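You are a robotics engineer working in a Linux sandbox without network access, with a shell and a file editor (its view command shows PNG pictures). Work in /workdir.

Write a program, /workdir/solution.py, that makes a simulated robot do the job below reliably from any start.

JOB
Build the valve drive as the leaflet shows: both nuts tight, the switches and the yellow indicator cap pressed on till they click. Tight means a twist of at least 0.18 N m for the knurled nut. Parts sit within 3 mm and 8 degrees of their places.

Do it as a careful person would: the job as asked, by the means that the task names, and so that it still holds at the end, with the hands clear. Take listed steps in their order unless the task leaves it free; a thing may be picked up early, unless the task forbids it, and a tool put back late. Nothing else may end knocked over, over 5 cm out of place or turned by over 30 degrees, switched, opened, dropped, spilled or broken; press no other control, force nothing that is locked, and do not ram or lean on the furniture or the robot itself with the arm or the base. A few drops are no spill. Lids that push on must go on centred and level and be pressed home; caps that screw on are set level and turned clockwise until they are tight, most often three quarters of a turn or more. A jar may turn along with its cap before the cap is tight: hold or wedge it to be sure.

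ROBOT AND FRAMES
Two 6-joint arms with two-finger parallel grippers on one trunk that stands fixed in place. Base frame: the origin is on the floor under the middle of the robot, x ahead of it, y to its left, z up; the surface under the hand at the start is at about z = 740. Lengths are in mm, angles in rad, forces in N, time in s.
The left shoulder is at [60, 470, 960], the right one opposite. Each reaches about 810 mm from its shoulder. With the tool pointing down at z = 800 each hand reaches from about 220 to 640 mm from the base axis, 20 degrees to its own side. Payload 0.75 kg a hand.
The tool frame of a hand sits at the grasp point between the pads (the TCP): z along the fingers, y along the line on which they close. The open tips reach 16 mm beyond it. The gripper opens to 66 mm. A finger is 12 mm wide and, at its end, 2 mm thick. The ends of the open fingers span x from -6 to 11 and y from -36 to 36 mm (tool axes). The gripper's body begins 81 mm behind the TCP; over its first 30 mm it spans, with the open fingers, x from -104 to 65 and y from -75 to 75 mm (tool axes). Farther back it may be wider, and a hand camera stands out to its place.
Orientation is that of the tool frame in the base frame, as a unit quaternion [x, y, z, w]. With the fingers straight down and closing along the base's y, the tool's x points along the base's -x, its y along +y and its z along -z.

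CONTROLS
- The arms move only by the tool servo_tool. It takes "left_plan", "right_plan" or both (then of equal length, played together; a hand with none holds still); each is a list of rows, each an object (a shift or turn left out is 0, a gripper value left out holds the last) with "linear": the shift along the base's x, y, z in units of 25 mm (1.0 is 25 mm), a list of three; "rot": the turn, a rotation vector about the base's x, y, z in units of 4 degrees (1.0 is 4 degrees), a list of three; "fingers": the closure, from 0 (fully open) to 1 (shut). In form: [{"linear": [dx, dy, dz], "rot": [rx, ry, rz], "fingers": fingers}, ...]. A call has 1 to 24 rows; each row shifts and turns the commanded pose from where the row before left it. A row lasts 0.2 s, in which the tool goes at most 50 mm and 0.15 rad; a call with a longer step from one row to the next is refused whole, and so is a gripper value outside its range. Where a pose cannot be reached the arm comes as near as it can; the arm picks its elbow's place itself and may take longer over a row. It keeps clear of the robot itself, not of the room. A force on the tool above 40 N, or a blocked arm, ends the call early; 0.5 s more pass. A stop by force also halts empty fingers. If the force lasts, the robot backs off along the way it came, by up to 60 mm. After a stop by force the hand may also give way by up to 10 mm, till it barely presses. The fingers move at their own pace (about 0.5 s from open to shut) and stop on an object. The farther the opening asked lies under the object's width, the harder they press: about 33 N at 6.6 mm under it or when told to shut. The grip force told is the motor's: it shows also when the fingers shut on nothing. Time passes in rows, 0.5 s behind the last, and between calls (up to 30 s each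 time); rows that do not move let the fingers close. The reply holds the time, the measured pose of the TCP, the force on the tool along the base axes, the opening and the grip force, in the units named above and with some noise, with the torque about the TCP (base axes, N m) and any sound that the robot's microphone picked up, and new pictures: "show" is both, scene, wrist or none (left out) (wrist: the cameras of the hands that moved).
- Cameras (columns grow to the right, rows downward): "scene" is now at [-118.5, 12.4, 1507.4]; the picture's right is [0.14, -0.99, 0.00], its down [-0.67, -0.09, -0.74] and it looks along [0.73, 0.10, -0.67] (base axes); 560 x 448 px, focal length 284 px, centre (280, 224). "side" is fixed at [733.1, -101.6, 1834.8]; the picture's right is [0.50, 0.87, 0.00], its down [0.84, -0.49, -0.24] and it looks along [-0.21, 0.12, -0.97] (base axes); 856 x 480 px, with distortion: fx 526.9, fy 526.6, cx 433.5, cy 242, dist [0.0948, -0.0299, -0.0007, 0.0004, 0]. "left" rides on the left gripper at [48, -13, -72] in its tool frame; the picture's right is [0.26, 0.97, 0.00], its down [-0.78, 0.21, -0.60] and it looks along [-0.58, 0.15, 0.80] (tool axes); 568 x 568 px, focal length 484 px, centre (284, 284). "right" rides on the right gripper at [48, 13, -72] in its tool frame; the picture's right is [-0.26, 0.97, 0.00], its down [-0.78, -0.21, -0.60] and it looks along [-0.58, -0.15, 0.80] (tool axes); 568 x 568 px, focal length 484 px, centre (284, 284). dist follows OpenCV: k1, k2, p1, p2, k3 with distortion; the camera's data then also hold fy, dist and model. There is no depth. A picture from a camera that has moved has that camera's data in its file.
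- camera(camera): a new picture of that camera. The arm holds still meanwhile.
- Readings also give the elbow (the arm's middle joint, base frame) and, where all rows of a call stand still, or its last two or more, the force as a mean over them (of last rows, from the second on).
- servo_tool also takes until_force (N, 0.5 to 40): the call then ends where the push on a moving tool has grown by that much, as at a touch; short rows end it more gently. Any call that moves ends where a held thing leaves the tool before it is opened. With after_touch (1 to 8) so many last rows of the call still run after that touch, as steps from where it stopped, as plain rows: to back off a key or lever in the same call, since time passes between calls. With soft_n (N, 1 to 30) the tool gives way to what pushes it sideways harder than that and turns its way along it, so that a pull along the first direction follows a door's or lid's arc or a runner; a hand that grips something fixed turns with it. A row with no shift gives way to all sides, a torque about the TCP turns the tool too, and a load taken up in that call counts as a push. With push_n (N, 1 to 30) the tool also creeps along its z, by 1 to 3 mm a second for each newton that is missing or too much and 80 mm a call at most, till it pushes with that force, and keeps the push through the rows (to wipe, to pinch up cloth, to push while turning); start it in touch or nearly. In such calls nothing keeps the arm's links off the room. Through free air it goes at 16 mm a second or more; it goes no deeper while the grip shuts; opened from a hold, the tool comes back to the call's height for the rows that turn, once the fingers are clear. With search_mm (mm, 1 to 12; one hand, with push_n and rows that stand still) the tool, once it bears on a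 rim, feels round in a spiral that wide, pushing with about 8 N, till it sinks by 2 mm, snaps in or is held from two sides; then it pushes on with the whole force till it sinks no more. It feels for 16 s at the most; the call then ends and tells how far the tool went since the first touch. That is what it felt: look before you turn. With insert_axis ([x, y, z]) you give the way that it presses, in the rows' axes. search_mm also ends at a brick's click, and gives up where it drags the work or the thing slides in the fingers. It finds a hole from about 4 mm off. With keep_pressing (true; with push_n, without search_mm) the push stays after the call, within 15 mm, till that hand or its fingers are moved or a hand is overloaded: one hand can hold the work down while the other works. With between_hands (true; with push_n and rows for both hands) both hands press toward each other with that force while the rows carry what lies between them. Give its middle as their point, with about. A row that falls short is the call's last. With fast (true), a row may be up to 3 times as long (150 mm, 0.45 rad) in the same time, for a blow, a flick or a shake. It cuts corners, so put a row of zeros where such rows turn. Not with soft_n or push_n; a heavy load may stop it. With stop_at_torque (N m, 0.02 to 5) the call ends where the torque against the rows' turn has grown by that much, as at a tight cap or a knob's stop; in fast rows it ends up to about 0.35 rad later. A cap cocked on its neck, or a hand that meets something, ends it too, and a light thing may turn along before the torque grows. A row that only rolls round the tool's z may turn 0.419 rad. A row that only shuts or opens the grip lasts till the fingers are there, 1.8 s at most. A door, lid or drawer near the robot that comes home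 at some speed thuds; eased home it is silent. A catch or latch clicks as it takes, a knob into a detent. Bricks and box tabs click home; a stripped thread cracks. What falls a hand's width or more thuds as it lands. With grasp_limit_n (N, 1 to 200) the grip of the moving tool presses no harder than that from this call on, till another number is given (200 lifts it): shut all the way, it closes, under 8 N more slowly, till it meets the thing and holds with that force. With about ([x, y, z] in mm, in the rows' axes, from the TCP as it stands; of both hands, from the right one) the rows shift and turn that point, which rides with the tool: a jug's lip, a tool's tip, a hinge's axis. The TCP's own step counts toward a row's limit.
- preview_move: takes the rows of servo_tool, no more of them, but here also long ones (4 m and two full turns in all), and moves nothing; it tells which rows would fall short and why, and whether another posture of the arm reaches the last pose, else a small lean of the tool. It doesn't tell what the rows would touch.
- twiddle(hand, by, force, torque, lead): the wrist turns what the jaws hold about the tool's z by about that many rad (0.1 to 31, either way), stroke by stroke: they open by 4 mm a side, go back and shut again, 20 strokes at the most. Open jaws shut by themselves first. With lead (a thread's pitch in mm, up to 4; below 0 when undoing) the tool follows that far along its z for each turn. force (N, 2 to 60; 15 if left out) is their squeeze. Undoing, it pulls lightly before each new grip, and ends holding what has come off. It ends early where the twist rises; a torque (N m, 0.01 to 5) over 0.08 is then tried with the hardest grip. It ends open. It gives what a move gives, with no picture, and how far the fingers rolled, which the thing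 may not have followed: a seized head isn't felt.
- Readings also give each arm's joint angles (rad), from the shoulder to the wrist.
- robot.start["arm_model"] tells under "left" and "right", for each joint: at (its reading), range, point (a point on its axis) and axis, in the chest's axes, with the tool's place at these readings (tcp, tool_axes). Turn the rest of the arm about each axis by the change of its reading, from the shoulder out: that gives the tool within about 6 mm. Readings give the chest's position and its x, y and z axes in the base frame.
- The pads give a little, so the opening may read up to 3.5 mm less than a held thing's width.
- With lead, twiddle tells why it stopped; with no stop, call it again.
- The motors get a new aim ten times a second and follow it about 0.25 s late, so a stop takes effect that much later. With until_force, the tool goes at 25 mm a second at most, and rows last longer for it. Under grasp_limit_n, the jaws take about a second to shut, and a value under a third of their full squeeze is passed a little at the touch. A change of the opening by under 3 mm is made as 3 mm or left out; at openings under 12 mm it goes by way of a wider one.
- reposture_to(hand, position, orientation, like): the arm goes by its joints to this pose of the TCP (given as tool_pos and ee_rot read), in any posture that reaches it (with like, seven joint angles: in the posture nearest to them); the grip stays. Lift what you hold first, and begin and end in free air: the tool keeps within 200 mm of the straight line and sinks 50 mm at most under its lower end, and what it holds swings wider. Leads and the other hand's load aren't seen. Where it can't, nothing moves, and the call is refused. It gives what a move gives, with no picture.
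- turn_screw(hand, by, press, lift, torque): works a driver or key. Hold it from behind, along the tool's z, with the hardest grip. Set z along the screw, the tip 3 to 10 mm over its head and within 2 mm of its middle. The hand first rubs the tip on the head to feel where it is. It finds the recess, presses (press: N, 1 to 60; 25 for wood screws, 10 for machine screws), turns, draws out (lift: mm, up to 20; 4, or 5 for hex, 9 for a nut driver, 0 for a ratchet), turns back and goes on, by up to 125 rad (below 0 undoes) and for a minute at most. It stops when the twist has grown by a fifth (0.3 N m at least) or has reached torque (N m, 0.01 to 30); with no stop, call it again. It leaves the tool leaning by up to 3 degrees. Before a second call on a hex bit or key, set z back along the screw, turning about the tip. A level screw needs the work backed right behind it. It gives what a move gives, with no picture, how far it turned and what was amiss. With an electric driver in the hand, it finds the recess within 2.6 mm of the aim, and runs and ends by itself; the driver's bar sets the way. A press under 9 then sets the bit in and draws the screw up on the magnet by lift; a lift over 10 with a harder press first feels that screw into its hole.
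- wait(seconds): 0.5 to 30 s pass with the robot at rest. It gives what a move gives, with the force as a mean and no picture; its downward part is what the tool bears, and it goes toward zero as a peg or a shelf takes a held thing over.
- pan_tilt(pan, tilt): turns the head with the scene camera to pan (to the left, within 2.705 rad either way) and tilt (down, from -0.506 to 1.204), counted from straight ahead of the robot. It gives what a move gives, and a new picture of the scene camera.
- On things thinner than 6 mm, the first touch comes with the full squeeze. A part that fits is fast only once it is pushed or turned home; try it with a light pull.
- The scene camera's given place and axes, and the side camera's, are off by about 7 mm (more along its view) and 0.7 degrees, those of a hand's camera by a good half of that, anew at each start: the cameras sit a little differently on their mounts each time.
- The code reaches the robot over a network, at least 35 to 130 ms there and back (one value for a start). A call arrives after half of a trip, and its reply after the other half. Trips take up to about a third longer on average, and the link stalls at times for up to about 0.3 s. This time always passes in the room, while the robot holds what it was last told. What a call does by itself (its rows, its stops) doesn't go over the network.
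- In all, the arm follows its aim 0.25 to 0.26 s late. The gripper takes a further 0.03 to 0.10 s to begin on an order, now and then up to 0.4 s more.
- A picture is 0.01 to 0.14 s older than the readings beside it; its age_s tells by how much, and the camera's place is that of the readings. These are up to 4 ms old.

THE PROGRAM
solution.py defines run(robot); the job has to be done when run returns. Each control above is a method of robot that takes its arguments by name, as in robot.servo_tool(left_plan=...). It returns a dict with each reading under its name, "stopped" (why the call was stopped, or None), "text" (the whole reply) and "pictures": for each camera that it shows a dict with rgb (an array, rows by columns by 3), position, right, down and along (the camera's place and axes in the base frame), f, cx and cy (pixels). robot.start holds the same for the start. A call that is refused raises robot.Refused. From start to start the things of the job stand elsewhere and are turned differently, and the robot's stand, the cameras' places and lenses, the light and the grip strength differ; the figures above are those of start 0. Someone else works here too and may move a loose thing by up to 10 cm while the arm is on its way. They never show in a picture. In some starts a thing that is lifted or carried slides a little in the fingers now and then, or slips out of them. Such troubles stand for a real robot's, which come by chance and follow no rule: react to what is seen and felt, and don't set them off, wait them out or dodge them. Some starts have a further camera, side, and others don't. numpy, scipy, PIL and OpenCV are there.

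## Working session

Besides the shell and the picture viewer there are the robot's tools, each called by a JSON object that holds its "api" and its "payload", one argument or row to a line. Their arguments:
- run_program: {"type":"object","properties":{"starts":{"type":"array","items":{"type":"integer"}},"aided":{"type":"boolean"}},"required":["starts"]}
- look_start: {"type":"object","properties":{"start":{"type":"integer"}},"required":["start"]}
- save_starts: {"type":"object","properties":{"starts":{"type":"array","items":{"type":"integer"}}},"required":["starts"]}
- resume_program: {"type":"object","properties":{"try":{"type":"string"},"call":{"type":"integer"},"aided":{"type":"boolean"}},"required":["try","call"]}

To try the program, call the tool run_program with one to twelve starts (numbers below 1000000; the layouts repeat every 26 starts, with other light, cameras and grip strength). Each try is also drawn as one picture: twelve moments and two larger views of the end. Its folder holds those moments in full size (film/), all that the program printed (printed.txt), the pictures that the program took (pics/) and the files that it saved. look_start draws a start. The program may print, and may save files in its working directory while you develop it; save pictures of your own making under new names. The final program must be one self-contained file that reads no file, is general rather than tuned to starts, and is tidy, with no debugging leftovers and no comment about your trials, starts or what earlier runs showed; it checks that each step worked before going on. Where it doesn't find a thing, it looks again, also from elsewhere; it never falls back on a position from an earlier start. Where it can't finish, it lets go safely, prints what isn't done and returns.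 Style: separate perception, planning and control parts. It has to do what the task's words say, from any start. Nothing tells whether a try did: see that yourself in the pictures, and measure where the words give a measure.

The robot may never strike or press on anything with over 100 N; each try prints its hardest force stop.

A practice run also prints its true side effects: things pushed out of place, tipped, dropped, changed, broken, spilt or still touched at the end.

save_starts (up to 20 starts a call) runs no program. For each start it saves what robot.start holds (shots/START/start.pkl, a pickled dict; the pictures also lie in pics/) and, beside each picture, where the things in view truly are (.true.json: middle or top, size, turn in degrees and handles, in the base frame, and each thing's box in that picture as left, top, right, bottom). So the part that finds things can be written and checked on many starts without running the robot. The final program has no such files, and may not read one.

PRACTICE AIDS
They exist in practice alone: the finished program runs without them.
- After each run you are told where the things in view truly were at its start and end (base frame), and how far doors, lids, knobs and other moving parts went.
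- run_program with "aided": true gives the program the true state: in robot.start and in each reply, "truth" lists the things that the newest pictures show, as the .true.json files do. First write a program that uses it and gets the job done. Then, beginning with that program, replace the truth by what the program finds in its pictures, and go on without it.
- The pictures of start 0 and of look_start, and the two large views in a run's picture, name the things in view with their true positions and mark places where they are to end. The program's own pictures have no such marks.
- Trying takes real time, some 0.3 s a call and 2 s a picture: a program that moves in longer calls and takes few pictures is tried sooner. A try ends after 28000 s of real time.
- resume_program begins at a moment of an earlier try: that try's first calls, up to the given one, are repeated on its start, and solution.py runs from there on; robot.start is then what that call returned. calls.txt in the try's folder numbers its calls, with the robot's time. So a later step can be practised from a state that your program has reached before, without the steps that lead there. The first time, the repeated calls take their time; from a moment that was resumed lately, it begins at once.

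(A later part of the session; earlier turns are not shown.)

```bash
cd /workdir; cat src/s10_geometry.py src/s20_models.py src/s22_job.py
```

```text
import copy
import functools
import itertools

import cv2
import numpy as np
from scipy.optimize import least_squares
from scipy.spatial import ConvexHull
from scipy.spatial.transform import Rotation

# =====================================================================================
# Geometry: poses are 4 x 4 matrices, lengths are mm, angles are rad
# =====================================================================================

DEG = np.pi / 180
X, Y, Z = np.eye(3)


def rot_x(a):
    c, s = np.cos(a), np.sin(a)
    return np.array([[1, 0, 0], [0, c, -s], [0, s, c]])


def rot_y(a):
    c, s = np.cos(a), np.sin(a)
    return np.array([[c, 0, s], [0, 1, 0], [-s, 0, c]])


def rot_z(a):
    c, s = np.cos(a), np.sin(a)
    return np.array([[c, -s, 0], [s, c, 0], [0, 0, 1]])


def rot(vector):
    return cv2.Rodrigues(np.asarray(vector, float))[0]


def rotvec(R):
    return Rotation.from_matrix(R).as_rotvec()


def pose(p=(0, 0, 0), R=None):
    T = np.eye(4)
    T[:3, 3] = p
    if R is not None:
        T[:3, :3] = R
    return T


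def inv(T):
    return pose(-T[:3, :3].T @ T[:3, 3], T[:3, :3].T)


def apply(T, points):
    return np.asarray(points, float) @ T[:3, :3].T + T[:3, 3]


def spread_out(poses, points):
    """The points under each pose of a stack."""
    return points @ np.swapaxes(poses[..., :3, :3], -1, -2) + poses[..., None, :3, 3]


def nudged(T, step):
    """T shifted by step[:3] and turned about its own origin by step[3:] (parent's axes)."""
    return pose(T[:3, 3] + step[:3], rot(step[3:]) @ T[:3, :3])


def shifted(T, shift):
    return pose(T[:3, 3] + shift, T[:3, :3])


def turned(T, vector, centre):
    """T turned by a rotation vector about a point."""
    R = rot(vector)
    return pose(centre + R @ (T[:3, 3] - centre), R @ T[:3, :3])


def gap(goal, T):
    """The step that nudges T onto goal."""
    return np.r_[goal[:3, 3] - T[:3, 3], rotvec(goal[:3, :3] @ T[:3, :3].T)]


def norm(v):
    return float(np.linalg.norm(v))


def unit(v):
    return v / max(norm(v), 1e-9)


def wrap(angle, period=2 * np.pi):
    return (angle + period / 2) % period - period / 2


def heading(v):
    return float(np.arctan2(v[1], v[0]))


def angle_between(a, b):
    return float(np.arccos(np.clip(unit(a) @ unit(b), -1, 1)))


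def shortest_turn(a, b):
    """Rotation vector that takes direction a to direction b."""
    return unit(np.cross(a, b)) * angle_between(a, b)


def skew(v):
    return np.array([[0, -v[2], v[1]], [v[2], 0, -v[0]], [-v[1], v[0], 0]])


def cheapest(options):
    """Of pairs (cost, choice), the choice of least finite cost, or None."""
    cost, choice = min(options, key=lambda option: option[0], default=(np.inf, None))
    return choice if np.isfinite(cost) else None


class Body:
    """A rigid shape: convex solids that hide and collide, and edges that show in pictures."""

    def __init__(self):
        self.cylinders = np.zeros((0, 5))    # x, y, radius, bottom, top
        self.hulls = []                      # (corners, planes)
        self.outlines = np.zeros((0, 6))     # cylinders whose sides show, and their weight
        self.points = np.zeros((0, 3))
        self.tangents = np.zeros((0, 3))
        self.weights = np.zeros(0)

    def edge(self, points, tangents, weight):
        if weight:
            self.points = np.vstack([self.points, points])
            self.tangents = np.vstack([self.tangents, np.broadcast_to(tangents, points.shape)])
            self.weights = np.r_[self.weights, np.full(len(points), float(weight))]
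        return self

    def line(self, a, b, count, weight=1.0):
        a, b = np.array(a, float), np.array(b, float)
        along = (np.arange(count)[:, None] + 0.5) / count
        return self.edge(a + along * (b - a), unit(b - a), weight)

    def circle(self, x, y, z, radius, count=32, weight=1.0, arc=(0, 2 * np.pi)):
        a = arc[0] + (arc[1] - arc[0]) * (np.arange(count) + 0.5) / count
        c, s, o = np.cos(a), np.sin(a), np.zeros(count)
        return self.edge(np.c_[x + radius * c, y + radius * s, z + o], np.c_[-s, c, o], weight)

    def cylinder(self, x, y, radius, bottom, top, sides=1.0):
        self.cylinders = np.vstack([self.cylinders, [x, y, radius, bottom, top]])
        if sides:
            self.outlines = np.vstack([self.outlines, [x, y, radius, bottom, top, sides]])
        return self

    def hull(self, corners):
        corners = np.array(corners, float)
        planes = np.unique(ConvexHull(corners).equations.round(5), axis=0)
        self.hulls.append((corners, planes))
        return self

    def box(self, xs, ys, zs):
        return self.hull(list(itertools.product(xs, ys, zs)))

    def rectangle(self, xs, ys, z, counts, weight=1.0):
        for y in ys:
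            self.line((xs[0], y, z), (xs[1], y, z), counts[0], weight)
        for x in xs:
            self.line((x, ys[0], z), (x, ys[1], z), counts[1], weight)
        return self

    def add(self, other, T, weight=1.0):
        """Join another body at pose T, which has to keep its cylinders upright."""
        def moved(rows):
            rows = rows.copy()
            rows[:, :2] = rows[:, :2] @ T[:2, :2].T + T[:2, 3]
            rows[:, 3:5] += T[2, 3]
            return rows
        self.cylinders = np.vstack([self.cylinders, moved(other.cylinders)])
        for corners, planes in other.hulls:
            self.hulls.append((apply(T, corners), planes @ inv(T)))
        if weight:
            self.outlines = np.vstack([self.outlines, moved(other.outlines) * [1, 1, 1, 1, 1, weight]])
            self.points = np.vstack([self.points, apply(T, other.points)])
            self.tangents = np.vstack([self.tangents, other.tangents @ T[:3, :3].T])
            self.weights = np.r_[self.weights, other.weights * weight]
        return self

    def corners(self):
        """Points whose convex hull holds all solids."""
        a = np.arange(8) * np.pi / 4
        rings = [np.c_[x + 1.08 * radius * np.cos(a), y + 1.08 * radius * np.sin(a), np.full(8, z)]
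                 for x, y, radius, bottom, top in self.cylinders for z in (bottom, top)]
        return np.vstack(rings + [corners for corners, _ in self.hulls])

    def edges(self, eye, per_side=8):
        """All edge samples as seen from eye, with the sides of the cylinders."""
        x, y, radius, bottom, top, weight = self.outlines.T
        away = np.hypot(eye[0] - x, eye[1] - y)
        half = np.arccos(np.clip(radius / np.maximum(away, 1e-6), 0, 1))
        angle = np.arctan2(eye[1] - y, eye[0] - x)[:, None] + half[:, None] * [-1, 1]
        sides = np.empty((len(x), 2, per_side, 3))
        sides[..., 0] = (x[:, None] + radius[:, None] * np.cos(angle))[..., None]
        sides[..., 1] = (y[:, None] + radius[:, None] * np.sin(angle))[..., None]
        along = (np.arange(per_side) + 1) / (per_side + 1)
        sides[..., 2] = (bottom[:, None] + (top - bottom)[:, None] * along)[:, None]
        weight = np.repeat(weight * (away > 1.5 * radius), 2 * per_side)
        sides = sides.reshape(-1, 3)
        return (np.vstack([self.points, sides]),
                np.vstack([self.tangents, np.tile(Z, (len(sides), 1))]),
                np.r_[self.weights, weight])

    def hides(self, points, eye, margin=-0.15):
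        """Which of the points lie behind the solids, grown by margin, as seen from eye."""
        ray = eye - points
        ray[np.abs(ray) < 1e-9] = 1e-9
        hidden = np.zeros(len(points), bool)
        if len(self.cylinders):
            x, y, radius, bottom, top = self.cylinders.T
            ox, oy = points[:, :1] - x, points[:, 1:2] - y
            a = ray[:, :1] ** 2 + ray[:, 1:2] ** 2
            b = (ox * ray[:, :1] + oy * ray[:, 1:2]) / a
            root = np.sqrt(np.maximum(b * b - (ox * ox + oy * oy - (radius + margin) ** 2) / a, 0))
            low = (bottom - margin - points[:, 2:]) / ray[:, 2:]
            high = (top + margin - points[:, 2:]) / ray[:, 2:]
            enter = np.maximum(np.maximum(-b - root, np.minimum(low, high)), 0)
            leave = np.minimum(np.minimum(-b + root, np.maximum(low, high)), 1)
            hidden |= (leave > enter).any(1)
        for _, planes in self.hulls:
            height = points @ planes[:, :3].T + planes[:, 3] - margin
            rate = ray @ planes[:, :3].T
            cross = -height / np.where(np.abs(rate) < 1e-9, 1e-9, rate)
            enter = np.where(rate <= -1e-9, cross, 0).max(1)
            leave = np.where(rate > -1e-9, cross, 1).min(1)
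            hidden |= np.minimum(leave, 1) > np.maximum(enter, 0)
        return hidden

    def distance(self, points):
        """Signed distance of points from the solids (a lower bound near the corners of hulls)."""
        nearest = np.full(points.shape[:-1], np.inf)
        if len(self.cylinders):
            x, y, radius, bottom, top = self.cylinders.T
            out = np.hypot(points[..., :1] - x, points[..., 1:2] - y) - radius
            up = np.maximum(bottom - points[..., 2:], points[..., 2:] - top)
            apart = np.hypot(np.maximum(out, 0), np.maximum(up, 0))
            nearest = (apart + np.minimum(np.maximum(out, up), 0)).min(-1)
        for _, planes in self.hulls:
            nearest = np.minimum(nearest, (points @ planes[:, :3].T + planes[:, 3]).max(-1))
        return nearest
from s10_geometry import *  # LINK

# =====================================================================================
# Shapes of the gripper, the casting and the parts
# =====================================================================================

HANDS = ("left", "right")
SIDE = {"left": -1, "right": 1}
FULL_OPENING = 66.0
TIP = np.array([4.2, 0.0, 16.0])         # middle of the fingertips in the tool frame


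def nominal_mount(hand):
    along = unit(np.array([-0.5766, -0.1529 * SIDE[hand], 0.8026]))
    right = unit(np.cross(along, Z))
    return pose([48.3, 12.94 * SIDE[hand], -72.0], np.c_[right, np.cross(along, right), along])


def finger_point(side, opening, x, back, out=0.0):
    """A point of a finger, back mm behind its tip and out mm outside its inner face."""
    return (x, side * (opening / 2 + 0.088 * back + out), TIP[2] - back)


def fingers_body(opening):
    body = Body()
    for side in (-1, 1):
        def at(x, back, out=0.0):
            return finger_point(side, opening, x, back, out)
        body.line(at(9.2, 0), at(-0.8, 0), 8, 1.5)
        body.line(at(-0.8, 0), at(-17.8, 50), 24)
        body.line(at(9.2, 0), at(19.2, 50), 16, 0.5)
        body.line(at(9.2, 0, 1.6), at(19.2, 50, 18.6), 24)
        body.line(at(3.1, 18), at(8.8, 46), 12, 0.5)
        body.line(at(3.1, 18), at(-6.6, 46), 12, 0.5)
    return body


def finger_solids(opening):
    body = Body()
    for side in (-1, 1):
        def section(xs, back, thick):
            return [finger_point(side, opening, x, back, out) for x in xs for out in (0, thick)]
        body.hull(section((-0.8, 9.2), 0, 1.6) + section((-26.3, 24.2), 75, 27))
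        body.hull(section((10, 21.5), 59, 23) + section((10, 29), 64, 26)
                  + section((10, 33), 72, 28) + section((10, 33), 85, 28))
    return body


@functools.lru_cache(64)
def gripper_points(hand, opening):
    """Points on the skin of the fingers and of the gripper's body (tool frame)."""
    fingers, body = [], []
    for side in (-1, 1):
        for back in (0, 3, 7, 12, 18, 25, 33, 42, 52, 62, 72):
            across = np.linspace(-0.8 - 0.34 * back, 9.2 + 0.2 * back + 9 * (back > 65), 3 + back // 20)
            fingers += [finger_point(side, opening, x, back, out)
                        for x in across for out in (0, 1.6 + 0.34 * back)]
    rail = (-24, 34), (-75, 75), (-104, -80)
    camera = (38, 64), (13 * SIDE[hand] - 13, 13 * SIDE[hand] + 13), (-97, -71)
    bracket = (-108, -58), (-26, 26), (-140, -99)
    for xs, ys, zs in (rail, camera, bracket):
        grid = [np.linspace(a, b, int((b - a) / 13) + 1) for a, b in (xs, ys)]
        body += [(x, y, z) for x in grid[0] for y in grid[1] for z in zs if z == zs[1] or x in xs or y in ys]
    return np.array(fingers), np.array(body)


# The casting's frame lies on the bench under its middle, with x toward the output wheel.
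BENCH_Z = 740.0
DECK = 24.0
MOTOR_X, PIN_X, BUSH_X, POST_X = -55.0, (-34.0, -10.0, 17.0), 47.0, (-96.0, 96.0)
SHOULDERS = (45.0, 52.0, 59.0)
RING_TOP, PIN_TOP, BUSH_TOP, POST_TOP = 29.0, 81.0, 65.0, 95.0
TRAY_FLOOR, TRAY_RIM, RIB_TOP, TUBE_TOP, PLATE = 5.0, 9.0, 14.5, 20.4, 4.8
SWITCH_X, SWITCH_Y = 13.0, 16.3
LABEL_X, LABEL_Y = (-85.0, -25.3), (-20.3, -13.9)


def casting_body():
    body = Body()
    body.box((-124.6, 124.6), (-54.7, 54.7), (0, 13.3))
    body.rectangle((-124.6, 124.6), (-54.7, 54.7), 13.3, (50, 24))
    body.box((-111.1, 111.1), (-33.7, 33.7), (13.3, 22.5))
    body.rectangle((-111.1, 111.1), (-33.7, 33.7), 22.5, (44, 14), 0.7)
    for x, y in itertools.product((-76, 76), (-26, 26)):
        body.circle(x, y, DECK + 0.65, 3.5, 16, 1.5)
    body.cylinder(MOTOR_X, 0, 16, 22.5, RING_TOP, 0)
    body.circle(MOTOR_X, 0, 28.7, 15.6, 40, 0.7).circle(MOTOR_X, 0, DECK, 16, 40, 0.5)
    for x, shoulder in zip(PIN_X, SHOULDERS):
        body.cylinder(x, 0, 4, 22.5, shoulder - 0.2).cylinder(x, 0, 2.5, shoulder - 0.2, PIN_TOP - 2)
        body.circle(x, 0, shoulder - 0.2, 4, 12).circle(x, 0, DECK, 4, 12)
        body.circle(x, 0, PIN_TOP - 2, 2.5, 10, 0.5)
    body.cylinder(BUSH_X, 0, 10.5, 22.5, 53.5).cylinder(BUSH_X, 0, 7.4, 53.5, BUSH_TOP)
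    body.circle(BUSH_X, 0, BUSH_TOP, 7.4, 24).circle(BUSH_X, 0, BUSH_TOP, 4.9, 24)
    body.circle(BUSH_X, 0, 53.5, 7.4, 24).circle(BUSH_X, 0, 53.5, 10.5, 24, 0.5)
    body.circle(BUSH_X, 0, DECK, 10.5, 24)
    for x in POST_X:
        body.cylinder(x, 0, 3.8, 22.5, POST_TOP - 1)
        body.circle(x, 0, DECK, 3.8, 12).circle(x, 0, POST_TOP - 1.2, 3.8, 12, 0.5)
    return body


def tray_body(side):
    """The rim and the rests of a tray; its floor is left out."""
    body = Body()
    for s in (-1, 1):
        body.box((s * 101, s * 105), (-119, 119), (0, TRAY_RIM)).box((-105, 105), (s * 115, s * 119), (0, TRAY_RIM))
        if side == "right":
            xs, ys = (37, 89), (s * 67, s * 75)
            body.box(xs, ys, (0, RIB_TOP)).rectangle(xs, ys, RIB_TOP, (12, 2))
    if side == "left":
        body.cylinder(67, -79, 8.4, 0, TUBE_TOP).circle(67, -79, TUBE_TOP, 8.4, 16).circle(67, -79, TUBE_TOP, 5.5, 16)
    body.rectangle((-105, 105), (-119, 119), TRAY_RIM, (36, 40))
    return body.rectangle((-101, 101), (-115, 115), TRAY_RIM, (24, 26), 0.4)


@functools.lru_cache(None)
def tray_relief(side):
    """The tray's heights on a millimetre grid that reaches 125 mm from its middle."""
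    cells = np.stack(np.meshgrid(np.arange(-125, 126), np.arange(-125, 126), [0], indexing="ij"), -1)[:, :, 0]
    relief = TRAY_FLOOR * (np.abs(cells[..., :2]) <= [105, 119]).all(-1)
    for top in (TRAY_RIM, RIB_TOP, TUBE_TOP):
        relief[tray_body(side).distance(cells + (top - 1) * Z) <= 0] = top
    return relief


def leaflet_body():
    """The sheet on its stand: x points away from the reader, the origin is under its lower edge."""
    def at(y, up):
        return up * np.sin(30 * DEG), y, up * np.cos(30 * DEG)
    body = Body().hull([at(y, up) for y in (-210, 210) for up in (0, 297)] + [(160, -210, 0), (160, 210, 0)])
    for y in (-210, 210):
        body.line(at(y, 0), at(y, 297), 30)
    return body.line(at(-210, 0), at(210, 0), 40).line(at(-210, 297), at(210, 297), 40)


def toothed(body, count, z):
    """Add the upper edges of a ring of module 1 teeth."""
    radius = count / 2
    for k in range(count):
        def at(out, aside):
            return rot_z(2 * np.pi * k / count) @ [radius + out, aside, z]
        body.line(at(1.05, -0.35), at(1.05, 0.35), 1, 0.7)
        for s in (-1, 1):
            body.line(at(-0.6, s * (radius - 0.6) / radius), at(0.8, s * 0.5), 1)
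    return body


def motor_body():
    body = Body().cylinder(0, 0, 14, 0, 19, 0.5).cylinder(0, 0, 6, 19, 29, 0).circle(0, 0, 29.2, 1.4, 10)
    for z in (8.8, 15.2, 18.7):
        body.circle(0, 0, z, 13.95, 40)
    return toothed(body.circle(0, 0, 19, 13.4, 40, 0.4), 12, 29)


def gear_body(teeth):
    body = Body().cylinder(0, 0, teeth / 2 - 0.5, 0, 5.8, 0).cylinder(0, 0, 6, 5.8, 15, 0)
    return toothed(body.circle(0, 0, 15, 2.55, 20, 2), teeth, 5.8)


def wheel_body():
    body = Body().cylinder(0, 0, 4.5, 0, 24, 0.5).cylinder(0, 0, 23.5, 24, 29.8, 0)
    body.cylinder(0, 0, 5.05, 29.8, 67.8, 2).circle(0, 0, 69, 3.85, 20).circle(0, 0, 29.8, 5.05, 20)
    return toothed(body, 48, 29.8)


def sleeve_body():
    body = Body().cylinder(0, 0, 9.1, 0, 52, 2).circle(0, 0, 0, 9.1).circle(0, 0, 52, 9.1)
    return body.circle(0, 0, 52, 5.5, 20, 0.5).circle(0, 0, 51.9, 4.1, 20, 0.7)


def plate_body():
    xs, ys = (-110, 110), (-26.05, 26.05)
    body = Body().box(xs, ys, (0, PLATE)).rectangle(xs, ys, PLATE, (60, 16)).rectangle(xs, ys, 0, (60, 16), 0.5)
    for x, radius in zip(POST_X + PIN_X + (BUSH_X,), (4.3, 4.3, 2.95, 2.95, 2.95, 5.5)):
        body.circle(x, 0, PLATE, radius, 20, 1.5)
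    for x, y in itertools.product((SWITCH_X - 9, SWITCH_X + 9), (-SWITCH_Y, SWITCH_Y)):
        body.cylinder(x, y, 1.4, PLATE, 12, 0.7).circle(x, y, PLATE, 1.4, 8, 0.5)
    return body.rectangle(LABEL_X, LABEL_Y, PLATE + 0.1, (24, 5))


def nut_body():
    body = Body().cylinder(0, 0, 12.6, 0, 14, 0.5).circle(0, 0, 14, 12.35, 48)
    return body.circle(0, 0, 14, 4.3, 24).circle(0, 0, 0.2, 12.7, 48, 0.4)


def switch_body():
    xs, ys, button = (-13.75, 13.75), (-5.7, 5.7), ((-3.9, 3.9), (-2.45, 2.45))
    body = Body().box(xs, ys, (0, 16.7)).box(*button, (16.7, 18.8))
    for z, weight in ((0, 1), (9, 0.5), (16.7, 1)):
        body.rectangle(xs, ys, z, (14, 6), weight)
    for x, y in itertools.product(xs, ys):
        body.line((x, y, 0), (x, y, 16.7), 9)
    return body.rectangle(*button, 16.7, (6, 4)).rectangle(*button, 18.8, (6, 4))


def cam_body():
    """The nose points along -y."""
    body = Body().cylinder(0, 0, 11.5, 0, 9).cylinder(0, -10.7, 5, 0, 9)
    for z, weight in ((9, 1), (0, 0.7)):
        body.circle(0, 0, z, 11.5, 40, weight, (-65 * DEG, 245 * DEG))
        body.circle(0, -10.7, z, 5, 14, weight, (175 * DEG, 365 * DEG))
    return body.circle(0, 0, 9, 6.3, 20, 0.4).circle(0, 0, 8.9, 5.15, 24)


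def cap_body():
    body = Body().cylinder(0, 0, 13, 0, 12.5).cylinder(0, 0, 11, 12.5, 15, 0).circle(0, 0, 0, 13, 40)
    body.circle(0, 0, 12.5, 13, 40, 0.7).circle(0, 0, 15, 11, 40, 0.5)
    return body.rectangle((-10, 10), (-1.35, 1.35), 15.1, (14, 3))
from s20_models import *  # LINK

# =====================================================================================
# The job: the kinds of part, how each can be held, and the leaflet's steps
# =====================================================================================


def annulus(z, radius, bore):
    a = np.arange(36) * 2.4
    r = np.linspace(bore + 0.25 * (radius - bore), radius - 0.2 * (radius - bore), 36)
    return np.c_[r * np.cos(a), r * np.sin(a), np.full(36, z)]


def lattice(xs, ys, zs):
    return np.array(list(itertools.product(xs, ys, zs)), float)


def lying(down, centre, height):
    """The pose on a level plane of a part whose direction down points at the plane from this height."""
    R = rot_x(np.pi) if down[2] > 0.999 else rot(shortest_turn(np.asarray(down, float), -Z))
    return pose(height * Z - R @ centre, R)


def balance(body):
    """A part's centre of mass, and the poses in which it lies firmly, from the most upright one on."""
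    if body.hulls:
        corners, planes = body.hulls[0]
        centre = corners.mean(0)
        faces = [(n, ((body.corners() - centre) @ n).max()) for n in planes[:, :3]]
    else:
        _, _, radii, bottoms, tops = body.cylinders[body.cylinders[:, 1] == 0].T
        centre = np.average((bottoms + tops) / 2, weights=radii ** 2 * (tops - bottoms)) * Z
        profile = np.vstack([np.c_[side * radii, zs - centre[2]] for side in (-1, 1) for zs in (bottoms, tops)])
        hull, faces = ConvexHull(profile), []
        for (out, up, offset), ends in zip(hull.equations, profile[hull.simplices]):
            along = ends @ [-up, out]
            if out > -1e-6 and min(-along.min(), along.max()) > -0.19 * offset:
                faces.append((np.array([out, 0, up]), -offset))
    return centre, [lying(down, centre, height) for down, height in sorted(faces, key=lambda face: face[0][2])]


class Kind:
    """A kind of part. Its frame is under its middle, with z up as it is fitted."""

    def __init__(self, name, body, side, copies, holds, face, colour, yaw_period=0.0, marks=None, reversible=False):
        self.name, self.body = name, body
        self.side = side                 # the tray that it lies on or near
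        self.copies = copies             # turns about z that leave it the same; 0 for a round part
        self.holds = holds               # (azimuths, width, places for the fingertips from best to worst)
        self.face = face                 # (height, radius, bore) of its most telling round face
        self.colour = colour
        self.marks = marks or [(colour, annulus(*face))]      # (colour, points that show it)
        self.yaw_period = yaw_period     # of the teeth, or of the whole outline
        self.reversible = reversible     # the same either way up
        corners = body.corners()
        self.height = float(corners[:, 2].max())
        self.radius = float(np.linalg.norm(corners[:, :2], axis=1).max())
        self.centre, self.lies = balance(body)


def all_round(width, *heights):
    return [([0], width, [(0, 0, z) for z in heights])]


def gear_kind(name, teeth, colour):
    return Kind(name, gear_body(teeth), "left", 0, all_round(11, 7.5), (5.8, teeth / 2 - 1, 3), colour,
                2 * np.pi / teeth)


def cam_kind(colour):
    azimuths = [a + turn for a in (-8, 0, 8, 57, 65, 75, 90, 105, 115, 123) for turn in (0, 180)]
    holds = [([a], 27.2 if abs(wrap(a, 180)) < 30 else 23, [(0, -2.1 * (abs(wrap(a, 180)) < 30), z) for z in (2.2, 4.8)])
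             for a in azimuths]
    return Kind(colour + " cam", cam_body(), "right", 1, holds, (9, 11.5, 6.3), colour, 2 * np.pi, reversible=True)


MOTOR = Kind("motor", motor_body(), "left", 0, all_round(28, 8.5, 12), (29, 6, 1.5), "brass", np.pi / 6)
GEARS = gear_kind("white gear", 30, "white"), gear_kind("yellow gear", 36, "yellow"), gear_kind("red gear", 42, "red")
WHEEL = Kind("output wheel", wheel_body(), "left", 0, all_round(10, 35, 46, 58), (29.8, 23, 6), "black", np.pi / 24)
SLEEVE = Kind("sleeve", sleeve_body(), "left", 0, all_round(18, 30, 42), (52, 9, 5), "beige", reversible=True)
TOP_PLATE = Kind("top plate", plate_body(), "right", 1,
                 [([0, 180], 52, [(x, 0, z) for z in (-2.5, 1.2) for x in (0, -12, 12, -26, 26)])], None, "teal",
                 marks=[("teal", lattice(range(-83, -26, 4), (-19.5, -14.7), [PLATE]))])
NUT = Kind("nut", nut_body(), "right", 0, all_round(26, 3.5, 7), (14, 12.3, 4.6), "brass", reversible=True)
SWITCH = Kind("switch", switch_body(), "right", 2, [([0], 12, [(0, 0, 8)]), ([90], 28, [(0, 0, 8), (0, 0, 3)])],
              (11, 8, 0), "black",
              marks=[("black", np.vstack([lattice((-10, -7, 7, 10), (-5.7, 5.7), (4, 8, 12)),
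                                          lattice((-11, -8, 8, 11), (-3, 3), (0, 16.7))])),
                     ("orange", np.vstack([lattice((-2, 0, 2), (-1, 1), [18.8]), lattice((-2, 0, 2), (-2.45, 2.45), [17.9])]))])
CAMS = cam_kind("green"), cam_kind("orange")
CAP = Kind("indicator cap", cap_body(), "right", 2, [(range(0, 180, 15), 26, [(0, 0, 3.5), (0, 0, 6.5)])],
           (15, 11.5, 0), "yellow", np.pi)


class Step:
    """One part of the leaflet: its seat on the casting, and the heights at which it meets a guide."""

    def __init__(self, kind, x, y, z, *entries, proud=0.0):
        self.kind, self.seat, self.entries = kind, pose([x, y, z]), entries
        self.rest = shifted(self.seat, proud * Z)      # where it lies till it is screwed or pressed home

    def holds(self, T):
        """Whether a part at this pose (casting's frame) is in its place, fastened or not."""
        yaw = wrap(heading(T[:3, 0]), 2 * np.pi / self.kind.copies) if self.kind.copies else 0.0
        return (norm(T[:2, 3] - self.seat[:2, 3]) < 2.5 and self.seat[2, 3] - 3 < T[2, 3] < self.rest[2, 3] + 2.5
                and angle_between(T[:3, 2], Z) < 5 * DEG and abs(yaw) < 5.5 * DEG)


PLATE_Z = DECK + 52
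PLATE_TOP = PLATE_Z + PLATE
SHAFT_TOP = 110.5
THREAD_PITCH, NUT_WIDTH = 1.25, 24.5
STEPS = ([Step(MOTOR, MOTOR_X, 0, DECK, RING_TOP)]
         + [Step(gear, x, 0, z, PIN_TOP + 1) for gear, x, z in zip(GEARS, PIN_X, SHOULDERS)]
         + [Step(WHEEL, BUSH_X, 0, SHAFT_TOP - 69, BUSH_TOP)]
         + [Step(SLEEVE, x, 0, DECK, POST_TOP) for x in POST_X]
         + [Step(TOP_PLATE, 0, 0, PLATE_Z, SHAFT_TOP, POST_TOP)]
         + [Step(NUT, x, 0, PLATE_TOP, POST_TOP, proud=7.2) for x in POST_X]
         + [Step(SWITCH, SWITCH_X, y, PLATE_TOP, PLATE_Z + 13, proud=1.7) for y in (-SWITCH_Y, SWITCH_Y)]
         + [Step(cam, BUSH_X, 0, PLATE_TOP + 9 * i, SHAFT_TOP) for i, cam in enumerate(CAMS)]
         + [Step(CAP, BUSH_X, 0, SHAFT_TOP - 8.2, SHAFT_TOP, proud=2.0)])
KINDS = list(dict.fromkeys(step.kind for step in STEPS))

# Parts that click home: the height of the face to press on, the fingers' opening, and the fingers' azimuths.
PRESSED = {SWITCH: (16.7, 14.0, [a + turn for a in (90, 78, 102, 66, 114) for turn in (0, 180)]),
           CAP: (15.0, 6.0, range(0, 360, 15))}
```

```bash
cd /workdir; cat src/s38_room.py src/s40_finding.py src/s42_spotting.py
```

```text
from s22_job import *  # LINK
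from s35_calibration import *  # LINK

# =====================================================================================
# Perception: what is believed to stand on the bench
# =====================================================================================

FAR = 30.0               # clearances beyond this do not matter


class Thing:
    def __init__(self, body, T, kind=None, quality=0.0):
        self.body, self.pose, self.kind, self.quality = body, T, kind, quality
        self.corners = body.corners()
        self.threaded = False            # of a nut: it has begun to go down its post
        self.fast = False                # screwed tight or clicked home

    @property
    def middle(self):
        return apply(self.pose, [0, 0, self.kind.height / 2])

    @property
    def tumbled(self):
        return bool(self.pose[2, 2] < (-0.3 if self.kind is SWITCH else 0.9))


class Room:
    """The casting with what is fitted to it, the trays, the leaflet and the loose parts."""

    def __init__(self, calibration):
        self.calibration = calibration
        self.assembly = casting_body()
        self.casting_found = False
        self.fitted = []
        self.trays = {}
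        self.leaflet = None
        self.edge = None                 # a frame on the bench's near edge, with x into the bench
        self.parts = []
        self.lost = {}                   # by kind, where a part that has gone was last

    def things(self):
        casting = Thing(self.assembly, self.calibration.casting()) if self.casting_found else None
        return [thing for thing in (casting, self.leaflet, *self.trays.values(), *self.parts) if thing]

    def of_kind(self, kind):
        return [part for part in self.parts if part.kind is kind]

    def missing(self, kind):
        wanted = sum(step.kind is kind and step not in self.fitted for step in STEPS)
        return wanted - len(self.of_kind(kind))

    def note(self, found):
        """Take in a part that was seen, unless a better sighting claims its place or its kind is complete."""
        rivals = [part for part in self.parts if norm(part.middle - found.middle) < (60 if found.kind is TOP_PLATE else 13)
                  and (part.kind is TOP_PLATE) == (found.kind is TOP_PLATE)]
        if not rivals and self.missing(found.kind) <= 0:
            rivals = sorted(self.of_kind(found.kind), key=lambda part: part.quality)[:1] or [found]
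        if all(part.quality < found.quality for part in rivals):
            self.parts = [part for part in self.parts if part not in rivals] + [found]

    def lose(self, part):
        self.parts.remove(part)
        self.lost[part.kind] = part.middle

    def on_casting(self, T):
        return inv(self.calibration.casting()) @ T

    def is_on_casting(self, part):
        return bool((np.abs(self.on_casting(part.pose)[:2, 3]) < [115, 45]).all())

    def carry_along(self, before):
        """What lies on the casting has moved with it from this pose."""
        for part in filter(self.is_on_casting, self.parts):
            part.pose = self.calibration.casting() @ inv(before) @ part.pose

    def fit(self, step, part):
        """The part has become one with the casting. Teeth and cams may turn, so their edges are not used."""
        self.parts.remove(part)
        self.fitted.append(step)
        self.assembly.add(part.body, step.seat, 0.0 if part.kind.yaw_period else 0.8)

    def floor(self, point):
        """Height of the bench or tray under a point."""
        for tray in self.trays.values():
            if (np.abs(apply(inv(tray.pose), [*point[:2], 0])[:2]) < [103, 117]).all():
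                return BENCH_Z + TRAY_FLOOR
        return BENCH_Z

    def ground(self, points):
        """Heights of the bench, or of a tray's floor, rim or rests, under these points."""
        heights = np.zeros(points.shape[:-1])
        for side, tray in self.trays.items():
            cells = np.clip(np.round(apply(inv(tray.pose), points)[..., :2]).astype(int) + 125, 0, 250)
            heights = np.maximum(heights, tray_relief(side)[cells[..., 0], cells[..., 1]])
        return np.where(apply(inv(self.edge), points)[..., 0] < 15, 0, BENCH_Z + heights)

    def clearance(self, points, *without):
        """Distance of points from everything that stands up from the bench and the trays' floors."""
        flat = points.reshape(-1, 3)
        nearest = np.full(len(flat), FAR)
        x, y, z = np.ascontiguousarray(flat.T)
        for thing in self.things():
            if thing in without:
                continue
            corners = apply(thing.pose, thing.corners)
            low, high = corners.min(0) - FAR, corners.max(0) + FAR
            near = np.flatnonzero((z < high[2]) & (x > low[0]) & (x < high[0]) & (y > low[1]) & (y < high[1]))
            for some in np.split(near, range(20000, len(near), 20000)):
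                distance = thing.body.distance(apply(inv(thing.pose), flat[some]))
                nearest[some] = np.minimum(nearest[some], distance - 6 * (thing is self.leaflet))
        return nearest.reshape(points.shape[:-1])
from s38_room import *  # LINK

# =====================================================================================
# Perception: finding the furniture of the job
# =====================================================================================


def trays_in_overview(picture):
    """Rough poses of the two blue trays in the scene camera's picture, by side."""
    grid = np.stack(np.meshgrid(np.arange(picture.width), np.arange(picture.height)), -1)
    points = picture.on_level(grid, BENCH_Z + 7)
    ahead = (np.abs(points[..., 0] - 540) < 330) & (np.abs(points[..., 1]) < 750)
    blueness = np.median(picture.colour[ahead & (np.abs(points[..., 0] - 560) < 120)], 0) - picture.colour
    blue = (ahead & (blueness[..., 2] + 0.5 * blueness[..., 1] > 0.2)).astype(np.uint8)
    count, labels, stats, _ = cv2.connectedComponentsWithStats(cv2.morphologyEx(blue, cv2.MORPH_CLOSE, np.ones((3, 3))))
    trays = []
    for label in 1 + np.argsort(-stats[1:, cv2.CC_STAT_AREA])[:2]:
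        centre, sides, angle = cv2.minAreaRect(points[labels == label][:, :2].astype(np.float32))
        if min(sides) > 120:
            whole = np.abs(np.sort(sides) - [210, 238]).max() < 28
            trays.append(pose([*centre, BENCH_Z], rot_z(whole * wrap(angle * DEG, np.pi / 2))))
    return dict(zip(HANDS, sorted(trays, key=lambda T: -T[1, 3]))) if len(trays) == 2 else {}


def align_overview(picture, casting):
    """Shift the scene camera so that its picture puts the casting where the hands have found it."""
    for seen in sweep(picture, casting_body(), casting[:3, 3], (54, 54), 3, [heading(casting[:3, 0])], 2, 1):
        picture.camera = shifted(picture.camera, casting[:3, 3] - seen[:3, 3])


def leaflet_in_overview(picture, casting):
    body, fits = leaflet_body(), []
    spread = picture.spread([8, 8, 4], np.array([1, 2, 2]) * DEG)
    for T in sweep(picture, body, casting[:3, 3] + [210, 0, 0], (140, 230), 7, np.arange(-30, 31, 2.5) * DEG, 2):
        expected = inv(picture.camera) @ T
        fits.append(refine(picture, body, expected, expected, spread, (4, 3)))
    best = max(fits, key=lambda fit: fit.agreement, default=None)
    return picture.camera @ best.pose if best and best.agreement > 0.55 else None


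def bench_edge_in_overview(picture, inside):
    """A frame on the bench's near edge, with x into the bench: the last step from dark to light before x = inside."""
    xs, ys, options = np.arange(170, inside, 3.0), np.arange(-400, 401, 8.0), []
    for yaw in np.arange(-8, 8.1, 0.5) * DEG:
        grid = np.stack(np.broadcast_arrays(xs[:, None] - np.tan(yaw) * ys, ys, BENCH_Z), -1)
        light = picture.sample(picture.colour, picture.project(apply(inv(picture.camera), grid)))[..., 0]
        steps = np.median(light[3:] - light[:-3], 1)
        last = np.flatnonzero(steps >= min(0.6 * steps.max(), steps.max()))[-1]
        options.append((-steps.max() if steps.max() > 0.15 else np.inf, pose([xs[last + 1], 0, BENCH_Z], rot_z(yaw))))
    return cheapest(options)


def casting_in(picture, body, centre, rng):
    """The best fit of the casting within 130 mm of a point."""
    spread, fits = picture.spread([7, 7, 9], 2.5 * DEG), []
    for T in sweep(picture, body, centre, (130, 130), 6.5, np.arange(0, 180, 4) * DEG, 6):
        for turn in (0, np.pi):
            fits.append(locate(picture, body, inv(picture.camera) @ T @ pose(R=rot_z(turn)), spread, rng, 2))
    return max(fits, key=lambda fit: fit.agreement * min(fit.support, 250), default=Fit(None))
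from s40_finding import *  # LINK

# =====================================================================================
# Perception: finding the loose parts by colour and outline
# =====================================================================================

# Hue and its tolerance (degrees), and the ranges of saturation and log brightness, against the bench's grey.
COLOURS = {"brass": (74, 5, (0.42, 0.74), (-1.2, 0.8)), "yellow": (81, 5, (0.64, 1.5), (-1.2, 0.8)),
           "orange": (54, 9, (0.36, 1.3), (-1.3, 0.8)), "red": (28, 10, (0.45, 1.4), (-1.5, 0.5)),
           "green": (174, 12, (0.27, 0.9), (-1.6, 0.5)), "teal": (209, 11, (0.14, 0.9), (-1.4, 0.4)),
           "beige": (73, 22, (0.07, 0.22), (-0.6, 0.8)), "white": (0, 400, (-1, 0.07), (-0.3, 0.9)),
           "black": (0, 400, (-1, 0.1), (-3.0, -0.55))}
FOUND, SURE = 0.58, 0.68             # agreements from which a fit counts, and needs no second look
MAP_PITCH = 1.5          # mm per pixel of a rectified map
SWITCH_LIES = ([pose()] + [pose([0, 8, 5.7], rot_x(np.pi / 2)), pose([0, -8, 5.7], rot_x(-np.pi / 2))]
               + [pose(R=rot_z(turn)) @ pose([-8, 0, 13.75], rot_y(np.pi / 2)) for turn in (0, np.pi)])


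def bench_grey(picture):
    colours = picture.colour[::4, ::4].reshape(-1, 3)
    colours = colours[(np.abs(colours[:, 1:]) < 0.14).all(1)]
    return np.median(colours[colours[:, 0] > np.percentile(colours[:, 0], 90) - 0.4], 0)


def likeness(colours, name):
    """How well colours, taken against the bench's grey, match a named one (0 to 1)."""
    hue, tolerance, saturations, brightnesses = COLOURS[name]

    def within(value, bounds, soft):
        return np.clip(np.minimum(value - bounds[0], bounds[1] - value) / soft + 0.5, 0, 1)
    off = wrap(np.arctan2(colours[..., 2], colours[..., 1]) / DEG - hue, 360)
    return (within(off, (-tolerance, tolerance), 4) * within(colours[..., 0], brightnesses, 0.2)
            * within(np.hypot(colours[..., 1], colours[..., 2]), saturations, 0.06)).astype(np.float32)


def colour_match(picture, kind, T):
    """How well the kind's coloured marks show at pose T (camera frame), going by the worst one in view."""
    matches = []
    for name, points in kind.marks:
        points = points[~kind.body.hides(points, inv(T)[:3, 3], -0.4)]
        seen = apply(T, points)
        seen = seen[picture.shows(seen)]
        if len(seen) >= 3:
            colours = picture.sample(picture.colour, picture.project(seen)[None])[0] - picture.grey
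            matches.append(float(likeness(colours, name).mean()))
    return min(matches, default=0.5)


def fit_part(picture, kind, expected, covariance, rng, keep=2):
    """A part's fit near its expected pose (camera frame); the agreement also reflects its colours."""
    fit = locate(picture, kind.body, expected, covariance, rng, keep)
    if kind in (MOTOR, *GEARS[1:], WHEEL):      # their teeth blur, but their colours are telling
        fit.agreement **= 0.5
    fit.agreement *= min(1.0, 0.25 + 1.25 * colour_match(picture, kind, fit.pose))
    if not kind.copies:
        fit.pose = fit.pose @ pose(R=rot_z(heading(fit.pose[:3, :3].T @ expected[:3, 0])))
    return fit


class LevelMap:
    """The picture laid out flat on a level plane of the room."""

    def __init__(self, picture, z):
        self.picture, self.z = picture, z
        corners = picture.on_level([(u, v) for u in (0, picture.width) for v in (0, picture.height)], z)[:, :2]
        below = picture.camera[:2, 3]
        self.low, high = np.maximum(corners.min(0), below - 450), np.minimum(corners.max(0), below + 450)
        xs, ys = (np.arange(a, b, MAP_PITCH) for a, b in zip(self.low, high))
        grid = np.stack(np.broadcast_arrays(xs[None], ys[:, None], z), -1)
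        self.pixels = picture.project(apply(inv(picture.camera), grid)).astype(np.float32)

    def of(self, image):
        return cv2.remap(image, self.pixels[..., 0], self.pixels[..., 1], cv2.INTER_LINEAR)

    def point(self, column_row):
        return np.r_[self.low + MAP_PITCH * np.asarray(column_row, float), self.z]

    @staticmethod
    def ring_mean(image, inner, outer):
        span = np.arange(-int(outer / MAP_PITCH) - 1, int(outer / MAP_PITCH) + 2) * MAP_PITCH
        radius = np.hypot(span, span[:, None])
        kernel = ((radius >= inner) & (radius <= outer)).astype(np.float32)
        return cv2.filter2D(image, -1, kernel / kernel.sum(), borderType=cv2.BORDER_CONSTANT)


def open_bench(picture, room):
    """Mask of the pixels that show neither the fingers, the casting, the leaflet nor the far room."""
    coarse = np.stack(np.meshgrid(np.arange(2, picture.width, 4), np.arange(2, picture.height, 4)), -1)
    points = picture.on_level(coarse.reshape(-1, 2), BENCH_Z + 1)
    free = picture.shows(apply(inv(picture.camera), points), 0) & (np.abs(points[:, 0] - 530) < 330)
    for thing in room.things():
        if thing.kind is None and thing not in room.trays.values():
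            back = inv(thing.pose)
            free[free] = ~thing.body.hides(apply(back, points[free]), apply(back, picture.camera[:3, 3]), 2)
    return cv2.resize(free.reshape(coarse.shape[:2]).astype(np.float32), (picture.width, picture.height))


def face_centres(picture, kind, alike, count):
    """Points of the room at which the kind's round face stands out most."""
    height, radius, bore = kind.face
    flat = LevelMap(picture, BENCH_Z + 3 + height)
    slope = np.sqrt((picture.slope_u ** 2 + picture.slope_v ** 2).sum(-1))
    edges, alike = flat.of(slope / (slope + 1.5 * EDGE_CONTRAST)), flat.of(alike)
    merit = flat.ring_mean(alike, bore, radius)
    if kind.colour == "white":
        merit *= 1.5 * (flat.ring_mean(edges, radius, radius + 2) - flat.ring_mean(edges, radius + 5, radius + 8)
                        + flat.ring_mean(edges, 2, 7) / 2)
    else:
        merit -= 0.7 * flat.ring_mean(alike, kind.radius + 2, kind.radius + 6)
    if bore > 4:
        merit -= 0.25 * flat.ring_mean(alike, 0, bore - 2)
    for _ in range(count):
        _, best, _, at = cv2.minMaxLoc(merit)
        if best < 0.3:
            break
        cv2.circle(merit, at, int(1.1 * kind.radius / MAP_PITCH), 0, -1)
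        yield flat.point(at)


def weights_round(picture, image, centre, radii):
    """Angles round a point of the room, and the image's mean along each over these radii."""
    angles = np.arange(72) * 5 * DEG
    points = centre + np.asarray(radii)[:, None, None] * np.c_[np.cos(angles), np.sin(angles), 0 * angles]
    return angles, picture.sample(image, picture.project(apply(inv(picture.camera), points))).mean(0)


def plate_guesses(picture, alike):
    flat = LevelMap(picture, BENCH_Z + 18)
    label = cv2.morphologyEx((flat.of(alike) > 0.4).astype(np.uint8), cv2.MORPH_CLOSE, np.ones((5, 5)))
    for outline in cv2.findContours(label, cv2.RETR_EXTERNAL, cv2.CHAIN_APPROX_NONE)[0]:
        centre, sides, angle = cv2.minAreaRect(outline)
        if 38 < max(sides) * MAP_PITCH < 75 and 3 < min(sides) * MAP_PITCH < 12:
            yaw = (angle + 90 * (sides[1] > sides[0])) * DEG
            yield [pose(flat.point(centre), rot_z(yaw + turn)) @ pose([-np.mean(LABEL_X), -np.mean(LABEL_Y), -PLATE])
                   for turn in (0, np.pi)]


def guesses(picture, room, kind, alike):
    """For each likely place of a part of this kind, the poses in which it may be lying there."""
    if kind is TOP_PLATE:
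        yield from plate_guesses(picture, alike)
        return
    for centre in face_centres(picture, kind, alike, 4):
        centre = picture.on_level(picture.project(apply(inv(picture.camera), centre)), room.floor(centre) + kind.face[0])
        lies, yaw = [pose()], 0.0
        if kind in CAMS:
            angles, weights = weights_round(picture, alike, centre, (12.5, 13.5, 14.5))
            yaw = np.angle(weights ** 2 @ np.exp(1j * angles)) + np.pi / 2
        elif kind is CAP:
            angles, weights = weights_round(picture, alike, centre, (4, 6, 8))
            yaw = np.angle((1 - weights) @ np.exp(2j * angles)) / 2
        elif kind is SWITCH:
            angles, weights = weights_round(picture, alike, centre, (9, 11, 13, 15))
            lies, yaw = SWITCH_LIES, np.angle(weights @ np.exp(2j * angles)) / 2
        yield [pose(centre - kind.face[0] * Z, rot_z(yaw)) @ lie for lie in lies]


def may_be_propped(room, part):
    rim = apply(part.pose, part.corners)
    props = [thing for thing in room.things() if thing.kind in (None, TOP_PLATE) and thing is not part]
    return any(thing.body.distance(apply(inv(thing.pose), rim)).min() < 2 for thing in props)


def levelled(part):
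    """The part's pose, turned about its middle so that the face which is lowest lies flat."""
    axes = part.pose[:3, :3].T
    up = axes[np.argmax(np.abs(axes[:, 2]))]
    return turned(part.pose, shortest_turn(up * np.sign(up[2]), Z), part.middle)


def refit(picture, room, part, rng, shift=4.0, turn=5 * DEG):
    """Fit a loose part near where it is believed to be: lying flat, unless it fits clearly better tilted."""
    kind = part.kind
    yaw = turn if kind.copies else max(kind.yaw_period / 2.5, 0.01)

    def near(T, height, tilt):
        expected = inv(picture.camera) @ T
        spread = picture.spread([shift, shift, height], [tilt, tilt, yaw])
        return fit_part(picture, kind, expected, carried(spread, -expected[:3, 2] * kind.height / 2), rng)
    if kind is TOP_PLATE:
        return near(part.pose, 1 + shift, 0.7 * shift * DEG)
    flat = levelled(part)
    hover = apply(flat, part.corners)[:, 2].min() - room.floor(part.middle)
    if abs(hover) < 4.5:
        sight = part.middle - picture.camera[:3, 3]
        fit = near(shifted(flat, -hover * sight / min(sight[2], -0.4 * norm(sight))), 0.6, 1.0 * DEG)
    if abs(hover) >= 4.5 or fit.agreement < 0.8:
        free = near(flat, 2.5, 1.0 * DEG)
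        fit = free if abs(hover) >= 4.5 or free.agreement > fit.agreement + 0.05 else fit
    if norm(gap(levelled(part), part.pose)[3:]) > 3 * DEG or may_be_propped(room, part):
        tilted = near(part.pose, 4, 12 * DEG)
        fit = tilted if tilted.agreement > fit.agreement + 0.04 else fit
    return fit


def spot_parts(picture, room, kinds, rng):
    """Add the parts of these kinds that the picture shows to the room, or improve those known already."""
    free, colours = open_bench(picture, room), picture.colour - picture.grey
    for kind in kinds:
        for poses in guesses(picture, room, kind, likeness(colours, kind.colour) * free):
            shift, turn = (7, 3 * DEG) if kind is TOP_PLATE else (2.5, 12 * DEG)
            trials = [Thing(kind.body, T, kind) for T in poses]
            fit = max((refit(picture, room, trial, rng, shift, turn) for trial in trials), key=lambda fit: fit.agreement)
            whole = picture.shows(apply(fit.pose, trials[0].corners)).mean()
            if fit.agreement > FOUND and whole > 0.6:
                room.note(Thing(kind.body, picture.camera @ fit.pose, kind, fit.agreement * (0.5 + whole / 2)))
```

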